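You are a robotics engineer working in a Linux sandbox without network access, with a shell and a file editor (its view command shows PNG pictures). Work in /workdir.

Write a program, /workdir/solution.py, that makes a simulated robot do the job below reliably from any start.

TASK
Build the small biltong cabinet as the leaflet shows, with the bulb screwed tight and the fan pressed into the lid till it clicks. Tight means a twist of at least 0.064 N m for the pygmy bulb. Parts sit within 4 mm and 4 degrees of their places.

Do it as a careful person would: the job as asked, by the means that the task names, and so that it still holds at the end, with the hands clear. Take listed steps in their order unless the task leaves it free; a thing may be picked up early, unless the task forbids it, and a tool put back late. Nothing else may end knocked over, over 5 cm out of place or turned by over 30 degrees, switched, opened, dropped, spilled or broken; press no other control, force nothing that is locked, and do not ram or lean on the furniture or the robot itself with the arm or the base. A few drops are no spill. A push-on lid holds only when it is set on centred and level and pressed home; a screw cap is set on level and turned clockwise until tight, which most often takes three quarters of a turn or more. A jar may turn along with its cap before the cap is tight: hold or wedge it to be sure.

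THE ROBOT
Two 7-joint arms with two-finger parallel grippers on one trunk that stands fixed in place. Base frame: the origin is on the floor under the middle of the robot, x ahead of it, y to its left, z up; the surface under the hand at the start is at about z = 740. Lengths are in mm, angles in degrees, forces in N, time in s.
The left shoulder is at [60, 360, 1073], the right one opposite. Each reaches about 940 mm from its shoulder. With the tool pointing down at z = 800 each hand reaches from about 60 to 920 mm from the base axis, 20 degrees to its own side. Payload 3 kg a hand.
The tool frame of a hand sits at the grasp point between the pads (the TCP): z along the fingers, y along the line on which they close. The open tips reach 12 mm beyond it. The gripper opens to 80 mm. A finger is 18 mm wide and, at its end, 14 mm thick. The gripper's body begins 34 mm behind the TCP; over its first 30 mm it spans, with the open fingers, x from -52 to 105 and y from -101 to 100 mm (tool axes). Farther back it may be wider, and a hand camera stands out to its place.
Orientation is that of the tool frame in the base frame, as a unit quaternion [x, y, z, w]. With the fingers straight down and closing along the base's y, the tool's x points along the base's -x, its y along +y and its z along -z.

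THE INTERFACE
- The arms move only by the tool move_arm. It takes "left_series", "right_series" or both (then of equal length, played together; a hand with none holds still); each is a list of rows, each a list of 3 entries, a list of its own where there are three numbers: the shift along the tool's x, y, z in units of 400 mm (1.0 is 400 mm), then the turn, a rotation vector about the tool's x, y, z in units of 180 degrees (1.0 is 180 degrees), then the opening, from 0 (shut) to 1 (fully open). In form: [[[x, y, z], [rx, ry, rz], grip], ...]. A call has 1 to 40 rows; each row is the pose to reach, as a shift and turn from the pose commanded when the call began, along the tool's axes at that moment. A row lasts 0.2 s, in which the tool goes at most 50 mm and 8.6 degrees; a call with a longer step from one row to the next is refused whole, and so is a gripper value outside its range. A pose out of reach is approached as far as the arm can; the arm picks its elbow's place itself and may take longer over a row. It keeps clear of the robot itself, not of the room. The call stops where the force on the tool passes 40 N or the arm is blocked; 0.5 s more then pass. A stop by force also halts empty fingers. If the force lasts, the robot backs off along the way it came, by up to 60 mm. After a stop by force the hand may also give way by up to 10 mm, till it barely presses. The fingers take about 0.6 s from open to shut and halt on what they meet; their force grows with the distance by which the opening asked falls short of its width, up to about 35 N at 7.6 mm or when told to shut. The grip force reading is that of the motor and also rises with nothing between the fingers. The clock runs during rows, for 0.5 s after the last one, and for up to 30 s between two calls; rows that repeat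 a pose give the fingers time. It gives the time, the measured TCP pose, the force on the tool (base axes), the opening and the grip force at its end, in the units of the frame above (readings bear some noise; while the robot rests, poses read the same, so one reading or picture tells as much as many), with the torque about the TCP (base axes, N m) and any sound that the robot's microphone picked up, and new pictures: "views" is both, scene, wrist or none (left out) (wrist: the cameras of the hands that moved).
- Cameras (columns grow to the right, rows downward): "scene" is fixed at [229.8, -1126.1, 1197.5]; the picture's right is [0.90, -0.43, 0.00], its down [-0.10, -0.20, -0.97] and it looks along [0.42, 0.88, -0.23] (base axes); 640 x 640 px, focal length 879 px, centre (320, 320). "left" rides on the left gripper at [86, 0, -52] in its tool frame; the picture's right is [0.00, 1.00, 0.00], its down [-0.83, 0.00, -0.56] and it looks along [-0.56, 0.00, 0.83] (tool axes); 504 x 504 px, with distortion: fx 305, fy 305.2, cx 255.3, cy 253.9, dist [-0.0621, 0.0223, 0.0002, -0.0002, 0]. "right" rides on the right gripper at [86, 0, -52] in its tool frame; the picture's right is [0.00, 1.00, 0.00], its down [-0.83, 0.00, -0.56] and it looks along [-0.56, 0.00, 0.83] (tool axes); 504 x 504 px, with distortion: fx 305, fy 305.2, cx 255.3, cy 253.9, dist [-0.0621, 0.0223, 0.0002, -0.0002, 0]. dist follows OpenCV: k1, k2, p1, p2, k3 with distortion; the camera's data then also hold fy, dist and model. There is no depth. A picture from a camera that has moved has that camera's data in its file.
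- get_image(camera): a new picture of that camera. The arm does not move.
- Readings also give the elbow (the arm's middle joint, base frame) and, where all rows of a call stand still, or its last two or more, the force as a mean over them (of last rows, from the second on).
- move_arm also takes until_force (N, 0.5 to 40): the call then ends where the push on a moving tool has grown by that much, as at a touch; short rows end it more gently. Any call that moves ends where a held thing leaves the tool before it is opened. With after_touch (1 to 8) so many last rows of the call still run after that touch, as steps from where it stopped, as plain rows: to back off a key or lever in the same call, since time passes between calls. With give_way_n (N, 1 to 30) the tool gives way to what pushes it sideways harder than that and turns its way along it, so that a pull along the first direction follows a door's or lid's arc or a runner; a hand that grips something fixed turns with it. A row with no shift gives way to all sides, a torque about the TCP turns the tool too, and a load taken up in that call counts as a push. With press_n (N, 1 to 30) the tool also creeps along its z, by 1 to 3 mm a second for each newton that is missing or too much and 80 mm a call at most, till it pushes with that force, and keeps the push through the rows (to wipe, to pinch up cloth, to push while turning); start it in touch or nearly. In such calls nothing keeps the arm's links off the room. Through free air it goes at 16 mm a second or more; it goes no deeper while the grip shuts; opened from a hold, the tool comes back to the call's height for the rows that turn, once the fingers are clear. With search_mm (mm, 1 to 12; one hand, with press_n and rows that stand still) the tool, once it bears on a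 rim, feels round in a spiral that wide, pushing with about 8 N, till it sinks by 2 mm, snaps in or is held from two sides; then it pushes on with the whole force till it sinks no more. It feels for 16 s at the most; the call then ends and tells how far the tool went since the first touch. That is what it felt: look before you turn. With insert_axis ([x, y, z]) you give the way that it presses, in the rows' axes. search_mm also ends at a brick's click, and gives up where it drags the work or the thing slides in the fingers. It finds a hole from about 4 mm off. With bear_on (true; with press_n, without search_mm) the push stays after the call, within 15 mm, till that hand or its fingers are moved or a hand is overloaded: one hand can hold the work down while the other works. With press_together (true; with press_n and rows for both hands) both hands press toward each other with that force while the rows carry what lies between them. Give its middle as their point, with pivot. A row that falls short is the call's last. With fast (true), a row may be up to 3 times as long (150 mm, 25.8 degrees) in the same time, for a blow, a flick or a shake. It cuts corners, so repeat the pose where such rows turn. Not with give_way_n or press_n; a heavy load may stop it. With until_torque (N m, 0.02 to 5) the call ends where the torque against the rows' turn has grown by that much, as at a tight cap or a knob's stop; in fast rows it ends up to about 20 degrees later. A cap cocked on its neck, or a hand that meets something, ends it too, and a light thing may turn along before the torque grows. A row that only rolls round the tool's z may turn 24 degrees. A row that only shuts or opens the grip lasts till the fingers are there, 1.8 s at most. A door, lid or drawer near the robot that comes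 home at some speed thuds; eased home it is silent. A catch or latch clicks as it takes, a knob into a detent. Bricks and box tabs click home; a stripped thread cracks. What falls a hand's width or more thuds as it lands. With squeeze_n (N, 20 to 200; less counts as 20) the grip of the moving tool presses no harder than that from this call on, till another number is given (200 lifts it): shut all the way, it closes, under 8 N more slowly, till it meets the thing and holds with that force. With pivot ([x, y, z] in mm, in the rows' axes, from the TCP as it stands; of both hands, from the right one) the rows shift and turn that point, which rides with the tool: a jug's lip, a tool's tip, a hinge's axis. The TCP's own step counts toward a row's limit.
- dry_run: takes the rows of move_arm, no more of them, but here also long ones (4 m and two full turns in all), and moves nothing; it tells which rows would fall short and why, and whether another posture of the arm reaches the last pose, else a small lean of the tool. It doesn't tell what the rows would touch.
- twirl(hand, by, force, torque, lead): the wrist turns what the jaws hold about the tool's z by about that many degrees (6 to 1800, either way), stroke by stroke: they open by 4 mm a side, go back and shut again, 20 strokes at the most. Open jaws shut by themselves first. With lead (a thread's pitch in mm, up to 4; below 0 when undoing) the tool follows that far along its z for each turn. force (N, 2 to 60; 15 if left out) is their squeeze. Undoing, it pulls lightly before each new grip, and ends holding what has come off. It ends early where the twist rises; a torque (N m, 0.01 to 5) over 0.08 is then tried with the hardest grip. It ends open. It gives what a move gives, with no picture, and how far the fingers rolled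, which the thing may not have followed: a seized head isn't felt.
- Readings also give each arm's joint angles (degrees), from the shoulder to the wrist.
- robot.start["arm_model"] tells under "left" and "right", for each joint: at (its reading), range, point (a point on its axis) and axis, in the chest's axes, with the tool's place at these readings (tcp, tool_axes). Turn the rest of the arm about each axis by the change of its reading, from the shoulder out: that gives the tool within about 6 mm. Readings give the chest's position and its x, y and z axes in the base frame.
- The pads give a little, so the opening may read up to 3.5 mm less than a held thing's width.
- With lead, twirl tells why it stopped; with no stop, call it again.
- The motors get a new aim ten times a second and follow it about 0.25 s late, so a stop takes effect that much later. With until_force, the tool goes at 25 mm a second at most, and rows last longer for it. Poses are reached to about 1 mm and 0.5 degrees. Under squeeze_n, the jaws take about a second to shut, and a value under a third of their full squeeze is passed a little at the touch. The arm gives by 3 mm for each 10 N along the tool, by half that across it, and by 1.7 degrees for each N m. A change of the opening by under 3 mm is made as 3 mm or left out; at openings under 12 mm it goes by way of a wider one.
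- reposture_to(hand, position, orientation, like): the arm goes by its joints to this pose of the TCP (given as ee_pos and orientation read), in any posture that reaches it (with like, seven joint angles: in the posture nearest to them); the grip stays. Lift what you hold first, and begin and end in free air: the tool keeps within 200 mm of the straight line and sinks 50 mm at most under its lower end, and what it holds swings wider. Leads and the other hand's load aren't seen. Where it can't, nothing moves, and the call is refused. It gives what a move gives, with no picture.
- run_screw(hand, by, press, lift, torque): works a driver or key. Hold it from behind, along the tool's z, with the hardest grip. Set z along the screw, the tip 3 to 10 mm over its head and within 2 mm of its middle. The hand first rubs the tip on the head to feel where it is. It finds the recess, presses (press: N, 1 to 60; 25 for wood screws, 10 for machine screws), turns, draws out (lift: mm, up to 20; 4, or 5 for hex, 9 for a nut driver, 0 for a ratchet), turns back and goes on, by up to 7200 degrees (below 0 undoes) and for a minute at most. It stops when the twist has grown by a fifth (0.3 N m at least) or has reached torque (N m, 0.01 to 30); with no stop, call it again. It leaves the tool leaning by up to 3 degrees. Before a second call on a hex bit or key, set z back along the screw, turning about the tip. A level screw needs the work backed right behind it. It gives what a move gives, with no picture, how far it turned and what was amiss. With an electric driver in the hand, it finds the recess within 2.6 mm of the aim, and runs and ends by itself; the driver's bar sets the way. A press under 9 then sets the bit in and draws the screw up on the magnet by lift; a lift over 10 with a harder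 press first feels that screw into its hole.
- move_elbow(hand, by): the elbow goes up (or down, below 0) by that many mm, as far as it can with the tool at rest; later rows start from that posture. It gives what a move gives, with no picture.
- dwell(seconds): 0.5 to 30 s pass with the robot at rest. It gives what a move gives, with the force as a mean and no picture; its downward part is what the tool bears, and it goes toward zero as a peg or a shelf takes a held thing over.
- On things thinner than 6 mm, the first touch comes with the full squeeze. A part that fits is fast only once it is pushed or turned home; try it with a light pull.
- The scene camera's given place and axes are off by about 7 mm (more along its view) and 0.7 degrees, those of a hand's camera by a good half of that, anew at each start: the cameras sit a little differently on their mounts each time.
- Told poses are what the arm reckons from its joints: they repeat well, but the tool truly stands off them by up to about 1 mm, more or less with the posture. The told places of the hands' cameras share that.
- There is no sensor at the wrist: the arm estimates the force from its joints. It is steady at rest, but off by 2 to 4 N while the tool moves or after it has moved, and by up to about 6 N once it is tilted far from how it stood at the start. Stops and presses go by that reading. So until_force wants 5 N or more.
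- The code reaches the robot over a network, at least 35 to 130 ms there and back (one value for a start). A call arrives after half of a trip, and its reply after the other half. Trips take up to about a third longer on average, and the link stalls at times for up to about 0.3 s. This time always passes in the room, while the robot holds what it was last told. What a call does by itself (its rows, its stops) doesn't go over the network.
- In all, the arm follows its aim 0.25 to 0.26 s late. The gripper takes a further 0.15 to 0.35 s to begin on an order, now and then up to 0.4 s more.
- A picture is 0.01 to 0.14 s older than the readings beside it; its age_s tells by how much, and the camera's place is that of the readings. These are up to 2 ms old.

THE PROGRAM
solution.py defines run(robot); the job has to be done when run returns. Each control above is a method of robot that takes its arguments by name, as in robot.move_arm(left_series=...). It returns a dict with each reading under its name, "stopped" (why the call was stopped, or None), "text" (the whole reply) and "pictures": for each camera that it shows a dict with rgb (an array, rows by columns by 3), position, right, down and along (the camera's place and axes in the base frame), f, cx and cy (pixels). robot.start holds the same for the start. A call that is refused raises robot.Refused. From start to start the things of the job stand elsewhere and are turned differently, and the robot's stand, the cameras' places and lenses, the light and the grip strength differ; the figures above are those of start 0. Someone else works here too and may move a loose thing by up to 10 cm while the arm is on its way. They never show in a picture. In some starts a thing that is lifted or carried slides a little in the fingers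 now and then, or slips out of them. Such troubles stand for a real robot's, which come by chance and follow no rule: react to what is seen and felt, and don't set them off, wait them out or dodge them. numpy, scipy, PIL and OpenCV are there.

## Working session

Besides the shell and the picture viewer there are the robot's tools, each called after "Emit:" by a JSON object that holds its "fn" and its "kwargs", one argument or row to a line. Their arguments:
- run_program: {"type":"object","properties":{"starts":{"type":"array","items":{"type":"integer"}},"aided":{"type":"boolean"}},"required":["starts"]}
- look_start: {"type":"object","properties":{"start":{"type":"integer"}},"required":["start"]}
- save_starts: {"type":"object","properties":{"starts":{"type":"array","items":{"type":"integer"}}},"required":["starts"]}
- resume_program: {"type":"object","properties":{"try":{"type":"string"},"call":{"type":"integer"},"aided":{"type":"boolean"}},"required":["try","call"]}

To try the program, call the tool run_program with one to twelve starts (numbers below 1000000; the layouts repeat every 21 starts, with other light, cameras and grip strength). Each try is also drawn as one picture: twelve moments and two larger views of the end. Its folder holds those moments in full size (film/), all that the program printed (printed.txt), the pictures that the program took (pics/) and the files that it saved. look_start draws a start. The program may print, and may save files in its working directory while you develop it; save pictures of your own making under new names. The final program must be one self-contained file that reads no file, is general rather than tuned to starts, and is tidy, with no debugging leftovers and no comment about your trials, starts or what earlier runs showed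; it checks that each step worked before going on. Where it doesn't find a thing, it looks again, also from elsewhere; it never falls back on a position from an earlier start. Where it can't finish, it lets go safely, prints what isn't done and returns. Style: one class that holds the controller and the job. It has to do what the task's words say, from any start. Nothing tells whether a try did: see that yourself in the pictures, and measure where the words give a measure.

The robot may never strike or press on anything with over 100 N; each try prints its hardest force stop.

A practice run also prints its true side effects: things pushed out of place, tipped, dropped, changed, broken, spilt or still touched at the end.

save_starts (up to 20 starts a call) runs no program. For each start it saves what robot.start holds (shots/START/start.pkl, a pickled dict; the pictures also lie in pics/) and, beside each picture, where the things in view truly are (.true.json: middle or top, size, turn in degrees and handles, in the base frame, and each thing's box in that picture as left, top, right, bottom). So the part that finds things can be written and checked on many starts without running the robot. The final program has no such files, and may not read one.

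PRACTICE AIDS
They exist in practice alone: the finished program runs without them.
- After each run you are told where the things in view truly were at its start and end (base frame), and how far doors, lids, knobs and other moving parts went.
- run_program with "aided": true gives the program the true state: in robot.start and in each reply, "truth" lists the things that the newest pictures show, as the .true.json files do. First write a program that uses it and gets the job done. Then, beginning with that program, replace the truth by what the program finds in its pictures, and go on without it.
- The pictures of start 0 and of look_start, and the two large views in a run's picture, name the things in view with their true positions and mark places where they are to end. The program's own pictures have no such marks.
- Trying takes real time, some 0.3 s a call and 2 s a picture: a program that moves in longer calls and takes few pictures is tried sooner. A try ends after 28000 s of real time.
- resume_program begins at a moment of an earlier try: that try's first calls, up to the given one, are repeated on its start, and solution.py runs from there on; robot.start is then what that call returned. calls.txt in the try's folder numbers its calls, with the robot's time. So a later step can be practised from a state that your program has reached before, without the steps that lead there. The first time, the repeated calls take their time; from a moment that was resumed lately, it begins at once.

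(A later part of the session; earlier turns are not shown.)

```bash
cd /workdir; cat src/2_parts.py; cat src/3_vision.py; cat src/4_motion.py
```

```text
    # ------------------------------------------------------------------ the parts' shapes
    # A shape is a list of samples (point, surface normal, direction into the face).
    # Samples of a round skin have no such direction: they count where they lie on the silhouette.

    def face(self, corners, normal=(0, 0, 1)):
        """The border of a flat face, counter-clockwise about its normal; clockwise for a hole."""
        corners, samples = np.array(corners, float), []
        for start, end in zip(corners, np.roll(corners, -1, 0)):
            length, along = norm(end - start), self.unit(end - start)
            trim = min(1.5, length / 4)
            for step in np.linspace(trim, length - trim, int(np.clip(length / 4, 5, 30))):
                samples.append([start + step * along, normal, np.cross(normal, along)])
        return np.array(samples)

    def rectangle(self, x, y, half_x, half_y, z):
        return [(x + a * half_x, y + b * half_y, z) for a, b in ((-1, -1), (1, -1), (1, 1), (-1, 1))]

    def prism(self, section, height):
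        """Both ends and the outer side faces of an upright prism."""
        section = np.array(section, float)
        low, high = (np.c_[section, np.full(len(section), z)] for z in (0, height))
        faces = [self.face(high), self.face(low[::-1], (0, 0, -1))]
        for i in range(len(section)):
            normal = self.unit(np.cross(low[i] - low[i - 1], (0, 0, 1)))
            if (low @ normal).max() < low[i] @ normal + 0.1:
                faces.append(self.face([low[i - 1], low[i], high[i], high[i - 1]], normal))
        return np.concatenate(faces)

    @staticmethod
    def revolve(rings, count):
        """Turn samples that lie in the x-z plane about the z axis."""
        turns = Rotation.from_euler("z", np.arange(count) * 360 / count, degrees=True).as_matrix()
        return np.einsum("tij,rsj->rtsi", turns, np.array(rings, float)).reshape(-1, 3, 3)

    def circle(self, radius, z, inward=-1):
        return self.revolve([[(radius, 0, z), (0, 0, 1), (inward, 0, 0)]], int(2.4 * radius))

    def skin(self, profile):
        """A surface of revolution from its (radius, height) corners, bottom to top."""
        profile, rings, previous = np.array(profile, float), [], None
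        for start, end in zip(profile, profile[1:]):
            slope = np.arctan2(start[0] - end[0], end[1] - start[1])
            places = [(start, a) for a in np.arange(previous, slope, 0.2)] if previous is not None else []
            count = max(2, int(norm(end - start) / 4))
            places += [(start + (end - start) * (k + 0.5) / count, slope) for k in range(count)]
            rings += [[(r, 0, z), (np.cos(a), 0, np.sin(a)), (0, 0, 0)] for (r, z), a in places]
            previous = slope
        return self.revolve(rings, 72)

    def moved(self, pose, shape):
        shape = shape @ pose[:3, :3].T
        shape[:, 0] += pose[:3, 3]
        return shape

    def describe_shapes(self):
        corner = np.array([(10, -2.5), (4, -2.5), (4, 2.5), (10, 2.5), (10, 10)])
        grooved = np.concatenate([corner @ self.frame(turn=(0, 0, 90 * k))[:2, :2].T for k in range(4)])
        post_top = self.face(np.c_[grooved, np.full(len(grooved), 195)])
        notches = [(x + dx, z) for x in (31, 0, -31) for dx, z in ((7, 168), (7, 147), (-7, 147), (-7, 168))]
        stand_up, lay_down = self.frame((0, 2, 0), (90, 0, 0)), self.frame((-100, 0, 0), (0, 90, 0))
        shapes = {
            "base": [self.face(self.rectangle(0, 0, 81, 106, 34.5))]
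                    + [self.face(self.rectangle(x, y, 10.5, 10.5, 34.5)[::-1]) for x, y in SOCKETS],
            "bulb": [self.skin([(0, 17.5), (7.8, 17.5), (13.25, 26.8), (13.25, 46.7), (5, 55), (0, 55)]),
                     self.circle(5, 55)],
            "shield": [self.circle(28.1, 69)],
            "post": [self.prism(grooved, 195)],
            "post top": [post_top],
            "frame": [self.moved(self.frame((x, y, 10)), post_top) for x, y in SOCKETS],
            "end panel": [self.moved(stand_up, self.prism([(-55, 0), (55, 0), (55, 168), *notches, (-55, 168)], 4))],
            "clear panel": [self.moved(stand_up, self.prism([(-80, 0), (80, 0), (80, 168), (-80, 168)], 4))],
            "rod": [self.moved(lay_down, self.skin([(0, 0), (6, 0), (6, 200), (0, 200)]))],
            "lid": [self.face(self.rectangle(0, 0, 81, 106, 15.5)), self.circle(26.5, 32), self.circle(23.5, 32, 1),
                    self.skin([(26.5, 16), (26.5, 32)])],
            "fan": [self.circle(23, 32), self.skin([(0, 0), (23, 0), (23, 32)])],
        }
        return {name: np.concatenate(pieces) for name, pieces in shapes.items()}

    def describe_parts(self):
        parts = {}
        for name, shape in self.describe_shapes().items():
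            part = parts[name] = SimpleNamespace(name=name, shape=shape, **LOOKS[name], **HANDLING.get(name, {}))
            x, y, low, part.top = part.size
            part.box = self.box((-x, -y, low), (x, y, part.top))
        return parts

    def pad_borders(self, hand):
        """The edges of the black finger pads that a hand's own camera sees, in the tool frame."""
        y, samples = self.width[hand] / 2 + 9.2, []
        for s in (-1, 1):
            samples += [[(9, s * y, z), (1, 0, 0), (0, -s, 0)] for z in np.linspace(-4, 9, 10)]
            samples += [[(9, s * (y - dy), 10.1), (1, 0, 0), (0, 0, -1)] for dy in np.linspace(1, 7, 10)]
            samples += [[(-9, s * (y - dy), -5.3), (0, 0, -1), (1, 0, 0)] for dy in np.linspace(2, 7, 10)]
        return np.array(samples, float)

    # ------------------------------------------------------------------ seeing

    def look(self, hand):
        """A new picture. Its camera's place also tells the tool's pose, more finely than the readings."""
        picture = self.robot.get_image(camera=hand)["pictures"][hand]
        axes = np.array([picture["right"], picture["down"], picture["along"]]).T
        camera = self.frame(picture["position"], self.turn_of(axes))
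        self.mounts[hand].append(inv(self.tool[hand]) @ camera)
        mount = np.mean(self.mounts[hand], axis=0)
        self.tool[hand] = camera @ inv(self.frame(mount[:3, 3], self.turn_of(mount)))
        rgb = picture["rgb"].astype(np.float32)
        view = SimpleNamespace(hand=hand, camera=camera, tool=self.tool[hand], rgb=rgb, size=np.array(rgb.shape[1::-1]),
                               focal=np.array([picture["f"], picture.get("fy", picture["f"])]),
                               centre=np.array([picture["cx"], picture["cy"]]),
                               dist=picture.get("dist", np.zeros(5)), gripper=self.own_boxes(hand))
        logs = np.log(cv2.GaussianBlur(rgb, (0, 0), 1.0) + 4)
        view.chroma = logs[..., :2] - logs[..., 1:]
        if hand not in self.grey:
            spots = np.mgrid[slice(*WORKSPACE[0], 10), slice(*WORKSPACE[1], 10)].reshape(2, -1).T
            pixels = self.project(view, np.c_[spots, np.full(len(spots), TABLE)])
            columns, rows = pixels[self.in_picture(view, pixels)].astype(int).T
            self.grey[hand] = np.median(view.chroma[rows, columns], axis=0)
        view.chroma -= self.grey[hand]
        return view

    def own_boxes(self, hand):
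        """The parts of the gripper that stand in its camera's way."""
        inner = self.width[hand] / 2 - 0.5
        boxes = [self.box((-60, -110, -120), (36, 110, -33))]
        for side in (-1, 1):
            boxes.append(self.box((-11, side * inner, -12), (11, side * (inner + 18), 13)))
            boxes.append(self.box((-14, side * (inner + 3), -34), (14, side * (inner + 34), -6)))
        return [self.tool[hand] @ box for box in boxes]

    def project(self, view, points):
        seen = self.apply(inv(view.camera @ self.mount_error[view.hand]), points)
        x, y = (seen[..., k] / np.maximum(seen[..., 2], 1.0) for k in (0, 1))
        k1, k2, p1, p2, k3 = view.dist
        r2 = np.minimum(x * x + y * y, 3)
        gain = 1 + r2 * (k1 + r2 * (k2 + r2 * k3))
        bent = (x * gain + 2 * p1 * x * y + p2 * (r2 + 2 * x * x), y * gain + p1 * (r2 + 2 * y * y) + 2 * p2 * x * y)
        return np.stack(bent, -1) * view.focal + view.centre

    @staticmethod
    def in_picture(view, pixels):
        return ((pixels > 5) & (pixels < view.size - 6)).all(-1)

    def outline(self, view, shape, hidden):
        """The samples that show as edges: their points, their inward normals in the picture, their share."""
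        eye = (view.camera @ self.mount_error[view.hand])[:3, 3]
        sight = self.unit(eye - shape[:, 0])
        facing = (sight * shape[:, 1]).sum(1)
        is_round = ~shape[:, 2].any(1)
        beside_grazing_face = np.abs((sight * shape[:, 2]).sum(1) + 0.025) < 0.025
        shows = np.where(is_round, np.abs(facing) < 0.044, (facing > 0.1) & ~beside_grazing_face)
        points, normal, inward = shape[shows].transpose(1, 0, 2)
        is_round = is_round[shows, None]
        tangent = np.cross(normal, np.where(is_round, sight[shows], inward))
        pixels, along, into = self.project(view, [points, points + tangent, points + np.where(is_round, -normal, inward)])
        across = self.unit(along - pixels)[:, ::-1] * (-1, 1)
        across *= np.where((across * (into - pixels)).sum(1) < 0, -1, 1)[:, None]
        free = self.in_picture(view, pixels)
        for box in hidden:
            start = self.apply(inv(box), eye)
            ray = self.apply(inv(box), points) - start + 1e-9
            entry, leave = np.sort([(-1 - start) / ray, (1 - start) / ray], axis=0)
            free &= entry.max(1) > np.minimum(leave.min(1), 0.99)
        return points[free], across[free], free.sum() / max(len(free), 1)

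    def edge_maps(self, view, part):
        """For each direction, how surely a pixel lies on an edge that has the part's tint on that side."""
        smooth = cv2.GaussianBlur(view.rgb, (0, 0), 0.9)
        level = smooth.mean(2, keepdims=True) + 25
        gx, gy = (cv2.Sobel(smooth, cv2.CV_32F, a, 1 - a, scale=1 / 8) / level for a in (1, 0))
        xx, yy, xy = ((a * b).sum(2) for a, b in ((gx, gx), (gy, gy), (gx, gy)))
        offset = (view.chroma - np.float32(part.tint[:2])) / part.tint[2]
        tinted = np.exp(-(offset * offset).sum(2) ** 2)
        maps = []
        for angle in np.arange(EDGE_DIRECTIONS) * 2 * np.pi / EDGE_DIRECTIONS:
            c, s = np.float32(np.cos(angle)), np.float32(np.sin(angle))
            across = np.abs(c * c * xx + 2 * c * s * xy + s * s * yy)
            edge = np.maximum(np.sqrt(across) - 1.5 * np.sqrt(np.abs(xx + yy - across)), 0) ** 2
            beside = np.roll(tinted, (-round(2.4 * s), -round(2.4 * c)), (0, 1))
            maps.append(edge / (edge + 0.03 ** 2) * beside)
        return np.array(maps)

    @staticmethod
    def widened(maps, slack):
        """Edge maps that forgive a miss of about so many pixels."""
        disc = cv2.getStructuringElement(cv2.MORPH_ELLIPSE, (2 * slack - 1,) * 2)
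        return np.array([cv2.GaussianBlur(cv2.dilate(layer, disc), (0, 0), slack * 0.5) for layer in maps])

    def scores(self, view, maps, points, across, moves):
        """How well an outline lies on the edge maps after each of the given moves."""
        pick = np.linspace(0, len(points) - 1, min(len(points), 120)).astype(int)
        layers = np.rint(np.arctan2(across[pick, 1], across[pick, 0]) * EDGE_DIRECTIONS / (2 * np.pi)).astype(int)
        pixels = self.project(view, points[pick] @ moves[:, :3, :3].transpose(0, 2, 1) + moves[:, None, :3, 3])
        columns, rows = np.rint(pixels.clip(0, view.size - 1)).astype(int).transpose(2, 0, 1)
        return (maps[layers % EDGE_DIRECTIONS, rows, columns] * self.in_picture(view, pixels)).mean(1)

    def find_edges(self, view, points, across, reach):
        """The strongest change of colour within so many pixels across each sample."""
        steps = np.arange(-reach - 1.5, reach + 1.6, 0.5)
        pixels = self.project(view, points)
        beside = np.array([-1, 0, 1.0])[:, None, None, None] * (across[:, ::-1] * (-1, 1))[:, None]
        spots = pixels[:, None] + steps[:, None] * across[:, None] + beside
        colour = np.stack([map_coordinates(view.rgb[..., k], [spots[..., 1], spots[..., 0]], order=1, mode="nearest")
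                           for k in range(3)], -1).mean(0)
        change = norm(colour[:, 4:] + colour[:, 3:-1] - colour[:, 1:-3] - colour[:, :-4], axis=-1) / 2
        best = change[:, 1:-1].argmax(1) + 1
        before, peak, after = (change[np.arange(len(best)), best + k] for k in (-1, 0, 1))
        shift = steps[best + 2] + 0.25 * (before - after) / np.minimum(before - 2 * peak + after, -1e-6)
        weight = (peak >= np.maximum(before, after)) * peak ** 2 / (peak ** 2 + 12 ** 2)
        return pixels + (shift * (weight > 0))[:, None] * across, weight

    def refine(self, sights, pivot, spread, reaches, start):
        """Robust least squares on edges. A sight is (view, shape, boxes that hide it, whether it may move).

        Six unknowns move the shapes about the pivot and six more the camera on its mount;
        spread tells how far each may plausibly go."""
        prior = np.diag(4 / np.maximum(spread, 1e-3) ** 2)
        x = np.array(start, float)

        def posed(values):
            move = pivot @ self.frame(values[:3], values[3:6]) @ inv(pivot)
            mount = self.frame(values[6:9], values[9:])
            return [(SimpleNamespace(**{**vars(view), "camera": view.camera @ mount}), move if moves else np.eye(4))
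                    for view, _, _, moves in sights]

        def misses(values):
            return np.concatenate([((self.project(view, self.apply(move, points)) - edges) * across).sum(1)
                                   for (view, move), (points, across, edges, _) in zip(posed(values), matches)])

        for reach in reaches:
            matches = []
            for (view, move), (_, shape, hidden, _) in zip(posed(x), sights):
                points, across, _ = self.outline(view, self.moved(move, shape), hidden)
                matches.append((self.apply(inv(move), points), across, *self.find_edges(view, points, across, reach)))
            miss, strength = misses(x), np.concatenate([match[3] for match in matches])
            slopes = np.stack([(misses(x + step) - miss) / 0.01 for step in np.eye(12) * 0.01], 1)
            change = np.zeros(12)
            for scale in np.geomspace(reach, max(0.4, reach / 8), 6):
                weight = 4 * strength / (1 + ((miss + slopes @ change) / scale) ** 2) ** 2
                change = -np.linalg.solve(slopes.T @ (slopes * weight[:, None]) + prior,
                                          slopes.T @ (weight * miss) + prior @ x)
            x += change
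        return x

    def fit(self, view, part, pose, spread, pivot=None, hidden=(), maps=None):
        """The part's pose near a guess, and how well the picture bears it out (0 to 1).

        spread is how far the guess may be off: shifts along and turns about the pivot's axes."""
        pivot = pose if pivot is None else pivot
        spread, hidden = np.array(spread, float), [*view.gripper, *hidden]
        points, across, _ = self.outline(view, self.moved(pose, part.shape), hidden)
        if len(points) < 12:
            return pose, 0.0
        maps = self.edge_maps(view, part) if maps is None else maps
        tries = self.random.uniform(-1, 1, (1500, 6)) * self.random.uniform(0.3, 1.3, (1500, 1)).clip(0, 1)
        for slack, steps in ((3, (0.2, 0.12)), (1, (0.1, 0.05, 0.03))):
            layers = self.widened(maps, slack)
            for step in steps:
                moves = pivot @ self.frame(tries[:, :3] * spread[:3], tries[:, 3:] * spread[3:]) @ inv(pivot)
                merit = self.scores(view, layers, points, across, moves) - 0.01 * (tries * tries).sum(1)
                best = tries[np.argsort(-merit)[:25]]
                tries = np.r_[best, np.repeat(best, 20, 0) + self.random.normal(0, step, (500, 6))].clip(-1, 1)
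        x = self.refine([(view, self.moved(pose, part.shape), hidden, True)], pivot, np.r_[spread, np.zeros(6)],
                        (2, 1.5, 1), np.r_[best[0] * spread, np.zeros(6)])
        pose = pivot @ self.frame(x[:3], x[3:6]) @ inv(pivot) @ pose
        points, across, _ = self.outline(view, self.moved(pose, part.shape), hidden)
        if len(points) < 12:
            return pose, 0.0
        return pose, self.scores(view, layers, points, across, np.eye(4)[None])[0]

    def search(self, view, part, rest, count=1):
        """Where in the workspace the picture shows the part, resting in the given way: (pose, quality)s."""
        maps = self.edge_maps(view, part)
        layers = self.widened(maps, 3)
        size = norm(rest[:2, :3] @ part.box[:3, :3])
        step = 4.0 if size > 50 else 3.0
        shifts = np.mgrid[-48:48:step, -48:48:step, :1].reshape(3, -1).T
        moves = self.frame(shifts, np.zeros_like(shifts))
        yaws = np.arange(0, max(part.symmetry, 1), min(15, 330 / size))
        low = [self.box((0, -1000, 0), (2000, 1000, TABLE + 45))] if part.top > 100 else []
        guesses = []
        for tile in np.mgrid[slice(*WORKSPACE[0], 96), slice(*WORKSPACE[1], 96), :1].reshape(3, -1).T + (40, 40, 0):
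            pixels = self.project(view, tile + shifts + self.apply(rest, (0, 0, part.top)))
            if self.in_picture(view, pixels).mean() < 0.2:
                continue
            for yaw in yaws:
                pose = self.frame(tile, (0, 0, yaw)) @ rest
                points, across, share = self.outline(view, self.moved(pose, part.shape), view.gripper + low)
                if share < 0.3:
                    continue
                likely = np.argsort(-self.scores(view, layers, points[::len(points) // 12 + 1],
                                                 across[::len(points) // 12 + 1], moves))[:40]
                merit = self.scores(view, layers, points, across, moves[likely]) * min(1, share / 0.6)
                guesses += [(merit[k], moves[likely[k]] @ pose) for k in np.argsort(-merit)[:6] if merit[k] > 0.2]
        found = []
        for _, pose in sorted(guesses, key=lambda guess: -guess[0]):
            if len(found) < count + 3 and all(self.outside(other @ part.box, self.apply(pose, part.box[:3, 3])) > 10
                                               for other, _ in found):
                spread = (5, 5, 1, 0, 0, 300 / size * (part.symmetry > 0))
                found.append(self.fit(view, part, pose, spread, self.frame(pose[:3, 3]), low, maps))
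        return sorted(found, key=lambda hit: -hit[1])

    # ------------------------------------------------------------------ moving

    def read(self, reply):
        for hand in SHOULDER:
            turn = Rotation.from_quat(reply[hand + "_orientation"]).as_rotvec(degrees=True)
            self.tool[hand] = self.frame(reply[hand + "_ee_pos"], turn)
            self.width[hand] = reply[hand + "_gripper_width"]
        return reply
```

```bash
cd /workdir; cat dev/explib.py; cat dev/t1.py dev/t2.py dev/t7.py
```

```text
import numpy as np, cv2, pickle, json
from scipy.spatial.transform import Rotation as Rot, Slerp

DOWN = np.diag([-1.0, 1.0, -1.0])
def rz(a): return Rot.from_euler('z', a, degrees=True).as_matrix()
def ry(a): return Rot.from_euler('y', a, degrees=True).as_matrix()
def rx(a): return Rot.from_euler('x', a, degrees=True).as_matrix()
def down(yaw=0.0, pitch=0.0, roll=0.0):
    """pitch>0: fingers point forward"""
    return rz(yaw) @ ry(-pitch) @ rx(roll) @ DOWN
CAM_OFF = np.array([86.0, 0, -52.0])
CAM_AL = np.array([-0.56, 0, 0.83]); CAM_AL /= np.linalg.norm(CAM_AL)

class X:
    def __init__(s, robot):
        s.r = robot; s.last = robot.start; s.n = 0
        s.grip = {h: min(1, s.last[h+'_gripper_width']/80) for h in ('left','right')}
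        s.cmd = {}
        for h in ('left','right'): s.sync(h)
    def pose(s, h):
        return np.array(s.last[h+'_ee_pos'], float), Rot.from_quat(s.last[h+'_orientation']).as_matrix()
    def sync(s, h): s.cmd[h] = s.pose(h)
    def rows(s, h, p, R, grip=None, step=45, ang=8, hold=0):
        p0, R0 = s.cmd[h]
        g = s.grip[h] if grip is None else grip
        d = R0.T @ (np.array(p, float) - p0); rv = Rot.from_matrix(R0.T @ R).as_rotvec()
        n = max(1, int(np.ceil(max(np.linalg.norm(d)/step, np.degrees(np.linalg.norm(rv))/ang))))
        rows = [[(d*k/n/400).tolist(), (rv*k/n/np.pi).tolist(), float(g)] for k in range(1, n+1)]
        return rows + [rows[-1]]*hold
    def go(s, h, p=None, R=None, grip=None, step=45, ang=8, hold=0, say=True, **kw):
        p = s.cmd[h][0] if p is None else np.array(p, float)
        R = s.cmd[h][1] if R is None else R
        while True:
            rows = s.rows(h, p, R, grip, step, ang, hold)
            part = rows[:40]
            s.last = s.r.move_arm(**{h+'_series': part}, **kw)
            if grip is not None: s.grip[h] = grip
            p0, R0 = s.cmd[h]
            s.cmd[h] = (p0 + R0 @ np.array(part[-1][0])*400, R0 @ Rot.from_rotvec(np.array(part[-1][1])*np.pi).as_matrix())
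            pm, Rm = s.pose(h)
            err = pm - s.cmd[h][0]; ae = np.degrees(Rot.from_matrix(Rm @ s.cmd[h][1].T).as_rotvec())
            if say: print(h, 't', s.last['t'], 'at', pm, 'err', err.round(1), ae.round(2), 'F', s.last[h+'_ft_force'], 'T', s.last[h+'_ft_torque'], 'w', s.last[h+'_gripper_width'], s.last[h+'_finger_force'], 'q', s.last[h+'_joint angles'], 'STOP' if s.last['stopped'] else '', s.last['stopped'] or '')
            if s.last['stopped'] or np.linalg.norm(err) > 5 or kw:
                s.sync(h); break
            if len(rows) <= 40: break
        return s.last
    def snap(s, cam, name):
        r = s.r.get_image(camera=cam)
        pic = dict(r['pictures'][cam]); pic['truth'] = r.get('truth')
        pic['reply'] = {k: v for k, v in r.items() if k not in ('pictures',)}
        pickle.dump(pic, open(f'x_{name}.pkl', 'wb'))
        cv2.imwrite(f'x_{name}.png', pic['rgb'][:, :, ::-1])
        return pic
    def look(s, h, target, dist, R, name):
        p = np.array(target, float) - R @ (CAM_AL*dist + CAM_OFF)
        s.go(h, p, R)
        return s.snap(h, name)
    def tr(s, name, k=0, cam='scene'):
        r = s.r.get_image(camera=cam)
        s.truth = r['truth']
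        l = [t for t in r['truth'] if t['name']==name]
        print('TRUTH', [(t['name'], t['centre'], t['yaw'], t['tilt'], t['foot_top_z']) for t in l])
        return l[k] if l else None
    def F(s, h):
        r = s.r.dwell(seconds=0.5); s.last = r
        print('   F', r[h+'_ft_force'], r[h+'_ft_torque'], r[h+'_ee_pos'], r[h+'_gripper_width'])
        return np.array(r[h+'_ft_force'])
    def extra(s):
        for l in s.last['text'].split('\n'):
            k = l.split(':')[0]
            if not any(k.startswith(a) for a in ('t','left_','right_','chest')) or k.startswith(('tw','tu','th','to')): print('   TXT', l)
    def fine(s, h, p, R, tol=0.25, n=5):
        for k in range(n):
            s.sync(h); pm, Rm = s.pose(h)
            e = np.array(p)-pm; a = np.degrees(Rot.from_matrix(R@Rm.T).magnitude())
            print('   fine', e.round(2), round(a,2))
            if np.abs(e).max() < tol and a < 0.2: break
            s.go(h, p, R, say=False)
        s.sync(h)
    def rel(s, h, d, **kw):
        s.sync(h)
        return s.go(h, s.cmd[h][0]+np.array(d,float), **kw)
SH = {'left': np.array([60,360,1073.]), 'right': np.array([60,-360,1073.])}
def stretch(h, p, R):
    c = np.array(p,float) - 207*R[:,2] - SH[h]; a = c@R[:,2]
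    return np.hypot(a, np.linalg.norm(c-a*R[:,2])-88)
def radial(h,p): return np.degrees(np.arctan2(p[1]-SH[h][1], p[0]-SH[h][0]))
def lean(h, p, yaw, lim=700, mx=50):
    for t in range(0,mx+1):
        if stretch(h,p,down(yaw,t))<lim: return t
    return mx
import sys; sys.path.insert(0,'/workdir/dev')
import fitlib as FL
MOUNT={'left':np.array([-2.26,-1.03,0.8,-0.25,0.21,-0.17]),'right':np.array([-0.21,2.2,-2.5,-0.26,0.18,0.2])}
BASE=np.concatenate([FL.rect(a*60,b*85,10.5,10.5,0,-1,2) for a in(1,-1) for b in(1,-1)]+[FL.rect(0,0,81,106,0,1,8,4)])
def place(M,x): return M@FL.rv([0,0,x[3]]).T+x[:3]
def fitbase(pic,h,x0):
    v=FL.corrected(FL.mkview(pic),MOUNT[h])
    y,r,ok,sd=FL.fit([v.rgb@np.float32([0.8,0.5,-0.5])],lambda y:[FL.project(v,place(BASE,y))],x0,[5,5,.001,3],(8,4,2,2))
    print('   base',y.round(2),np.median(np.abs(r[ok])).round(2),ok.mean().round(2)); return y
FLIP=rz(180)

import vis
np.set_printoptions(precision=2,suppress=True)
def mv(x,h,ds,**kw):
    """rows: cumulative world shifts from the commanded pose"""
    R=x.pose(h)[1]
    rows=[[(R.T@np.array(d,float)/400).tolist(),[0,0,0],x.grip[h]] for d in ds]
    x.last=x.r.move_arm(**{h+'_series':rows},**kw); x.sync(h); return x.last
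def to(x,h,p,R=None,**kw):
    x.sync(h); kw.setdefault('say',False); kw.setdefault('step',40); return x.go(h,p,R,**kw)
def truth(x,*names,cam='scene'):
    r = x.r.get_image(camera=cam)
    for t in r['truth']:
        if any(n in t['name'] for n in names): print('   T', t['name'], t['centre'], t['yaw'], t['tilt'], t['foot_top_z'])
def keep(r,h,name):
    pic=dict(r['pictures'][h]); pic['truth']=r.get('truth'); pic['reply']={k:v for k,v in r.items() if k!='pictures'}
    pickle.dump(pic, open(f'x_{name}.pkl', 'wb')); cv2.imwrite(f'x_{name}.png', pic['rgb'][:, :, ::-1]); return pic
def cyc(x,h,d,w=(0,0,0),zs=(5,8,6,4,2,0),**kw):
    """shift d, world rotation vector w (deg), ending with a descent"""
    R=x.pose(h)[1]
    rows=[[(R.T@(np.array(d,float)+[0,0,z])/400).tolist(),(R.T@np.array(w,float)/180).tolist(),x.grip[h]] for z in zs]
    x.last=x.r.move_arm(**{h+'_series':rows},**kw); x.sync(h); return x.last
import sys,glob,pickle,json,time,numpy as np,cv2
from types import SimpleNamespace as NS
np.set_printoptions(precision=2,suppress=True,linewidth=200)
exec(''.join(open(f).read() for f in sorted(glob.glob('/workdir/src/[1-5]_*.py'))))
NAMES={'cabinet base':'base','pygmy bulb':'bulb','slotted drip shield':'shield','grooved post':'post','notched end panel':'end panel','clear wide panel':'clear panel','hanging rod':'rod','cabinet lid':'lid','blue fan':'fan'}
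def fake(st): return NS(start=st,get_image=lambda camera:{'pictures':st['pictures']})
if __name__=='__main__':
  h=sys.argv[1]; names=sys.argv[2].split(',')
  for s in map(int,sys.argv[3:]):
    st=pickle.load(open(f'/workdir/shots/{s}/start.pkl','rb')); B=CabinetBuilder(fake(st)); v=B.look(h)
    T=json.load(open(f'/workdir/shots/{s}/pics/000_scene.true.json'))['things']
    for n in names:
        p=B.parts[n]; t0=time.time(); tr=[t for t in T if NAMES.get(t['name'])==n]
        F=B.search(v,p,B.frame((0,0,p.rest)),len(tr)); out=[]
        for P,q in F:
            d=min((P[:2,3]-t['centre'][:2] for t in tr),key=np.linalg.norm)
            out.append('%s%.2f(%.0f,%.0f)'%('*' if np.linalg.norm(d)<12 else '',q,*(d if np.linalg.norm(d)<12 else P[:2,3])))
        print(s,n,'%.1fs'%(time.time()-t0),' '.join(out))
from t1 import *
import vis
def oldview(B,f,h):
    p=pickle.load(open(f,'rb')); v=vis.view(p,h); T=np.eye(4); T[:3,:3]=v.tR; T[:3,3]=v.tp
    B.tool[h]=T; B.robot=NS(get_image=lambda camera:{'pictures':{h:p}}); w=B.look(h); w.truth=p['truth']; return w
def draw(B,v,part,pose,hidden=(),size=480,crop=None,txt=''):
    P,a,_=B.outline(v,B.moved(pose,part.shape),hidden); uv=B.project(v,P)
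    if crop is None:
        if len(uv)==0: crop=(252,252,252)
        else: c=(uv.min(0)+uv.max(0))/2; crop=(*c,min(252,int(np.ptp(uv,axis=0).max()/2+20)))
    im=vis.show(v,[uv],[crop],None,size); cv2.putText(im,txt,(4,14),0,0.45,(255,255,0),1); return im
def grid(ims,cols,out='/tmp/m.png'):
    ims=list(ims)
    while len(ims)%cols: ims.append(np.zeros_like(ims[0]))
    cv2.imwrite(out,np.vstack([np.hstack(ims[i:i+cols]) for i in range(0,len(ims),cols)])[:,:,::-1])
def new():
    st=pickle.load(open('/workdir/shots/0/start.pkl','rb')); B=CabinetBuilder(fake(st)); B.look('left'); B.look('right'); B.mounts={'left':[],'right':[]}; return B
if __name__=='__main__':
    B=new(); V={}
    for h,n,k in(('left','cl',11),('right','cr',9)):
        V[h]=[oldview(B,f'/workdir/runs/005_start0/x_{n}{i}.pkl',h) for i in range(k)]
        p=B.parts['base']; P,q=B.fit(V[h][0],p,B.frame((605,175,740),(0,0,0)),(10,10,1,0,0,10)); print(P[:3,3],B.yaw_of(P),q)
        for sub in (range(k),[0,2,3,4,5,6]):
            t0=time.time(); x=B.refine([V[h][i] for i in sub],p.shape,P,P,np.array([10,10,2,0,0,3,8,8,8,1.5,1.5,1.5]),(8,5,3,2,1.5,1.5)); print(h,B.apply(P,x[:3]),x[5]+B.yaw_of(P),x[6:],vis.MOUNT[h],time.time()-t0)
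        B.mount_error[h]=B.frame(vis.MOUNT[h][:3],vis.MOUNT[h][3:])
    ims=[]
    for v in [V['right'][i] for i in(0,2,3)]+[V['left'][5]]:
        p=B.parts['bulb']; P,q=B.fit(v,p,B.frame((670,15,744)),(5,5,1,0,0,0)); ims.append(draw(B,v,p,P,txt=f'{P[:3,3]} {q:.2f}'))
    B.width['right']=26.5
    for f in('bulb6','bulb7'):
        v=oldview(B,f'/workdir/runs/005_start0/x_{f}.pkl','right'); p=B.parts['bulb']; G=B.frame(v.tool[:3,3]); P,q=B.fit(v,p,B.raised(G,-42),(5,1,5,0,5,0),G); ims.append(draw(B,v,p,P,txt=f'{P[:3,3]-G[:3,3]} {B.turn_of(P)} {q:.2f}'))
    B.width['right']=80
    for f in('lid0','lid1'):
        v=oldview(B,f'/workdir/runs/010_start0/x_{f}.pkl','right'); p=B.parts['lid']; P,q=B.fit(v,p,B.frame((883,-187,740),(0,0,-5)),(5,5,2,0,0,3)); ims.append(draw(B,v,p,P,txt=f'{P[:3,3]} {q:.2f}'))
    for f in('sh0','sh2','sh3','sh4'):
        v=oldview(B,f'/workdir/runs/009_start0/x_{f}.pkl','right'); p=B.parts['shield']; P,q=B.fit(v,p,B.frame((867,5,740)),(8,8,2,0,0,0)); ims.append(draw(B,v,p,P,txt=f'{P[:3,3]} {q:.2f}'))
    grid(ims,4)
from t2 import *
from scipy.optimize import least_squares
def pads(w,g):
    y,samples=w/2+g[0],[]
    for s in(-1,1):
        samples += [[(9, s * y, z), (1, 0, 0), (0, -s, 0)] for z in np.linspace(-4, 8.5, 10)]
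        samples += [[(9, s * (y - dy), g[1]), (1, 0, 0), (0, 0, -1)] for dy in np.linspace(1, 7, 10)]
        samples += [[(-9, s * (y - dy), g[2]), (0, 0, -1), (1, 0, 0)] for dy in np.linspace(2, 7, 10)]
    return np.array(samples,float)
def padfit(B,V,w):
    g=np.array([9.2,10,-5.])
    for reach in(5,3,2):
        M=[]
        for v in V:
            pts=B.moved(v.tool,pads(w,g)); P,a,_=B.outline(v,pts,[]); M.append((a,*B.find_edges(v,P,a,reach)))
        f=lambda g:np.concatenate([((B.project(v,B.moved(v.tool,pads(w,g))[:,0])-e)*a).sum(1)*k for v,(a,e,k) in zip(V,M)])
        g=least_squares(f,g,loss='soft_l1',f_scale=1).x
    return g,np.median(f(g).reshape(len(V),6,10),axis=(0,2))
if __name__=='__main__':
  for run in('004','005'):
    B=new()
    for h,n,k in(('left','cl',11),('right','cr',9)):
        V=[oldview(B,f'/workdir/runs/{run}_start0/x_{n}{i}.pkl',h) for i in range(k)]
        p=B.parts['base']; P,q=B.fit(V[1],p,B.frame((610.5,170.5,740),(0,0,-3)),(12,12,1,0,0,8))
        x=B.refine([(v,B.moved(P,p.shape),v.gripper,True) for v in V],P,np.array([10,10,2,0,0,3,8,8,8,1.5,1.5,1.5]),(8,5,3,2,1.5),np.zeros(12))
        B.mount_error[h]=B.frame(x[6:9],x[9:]); print(run,h,x[6:],*padfit(B,V,79.9))
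```

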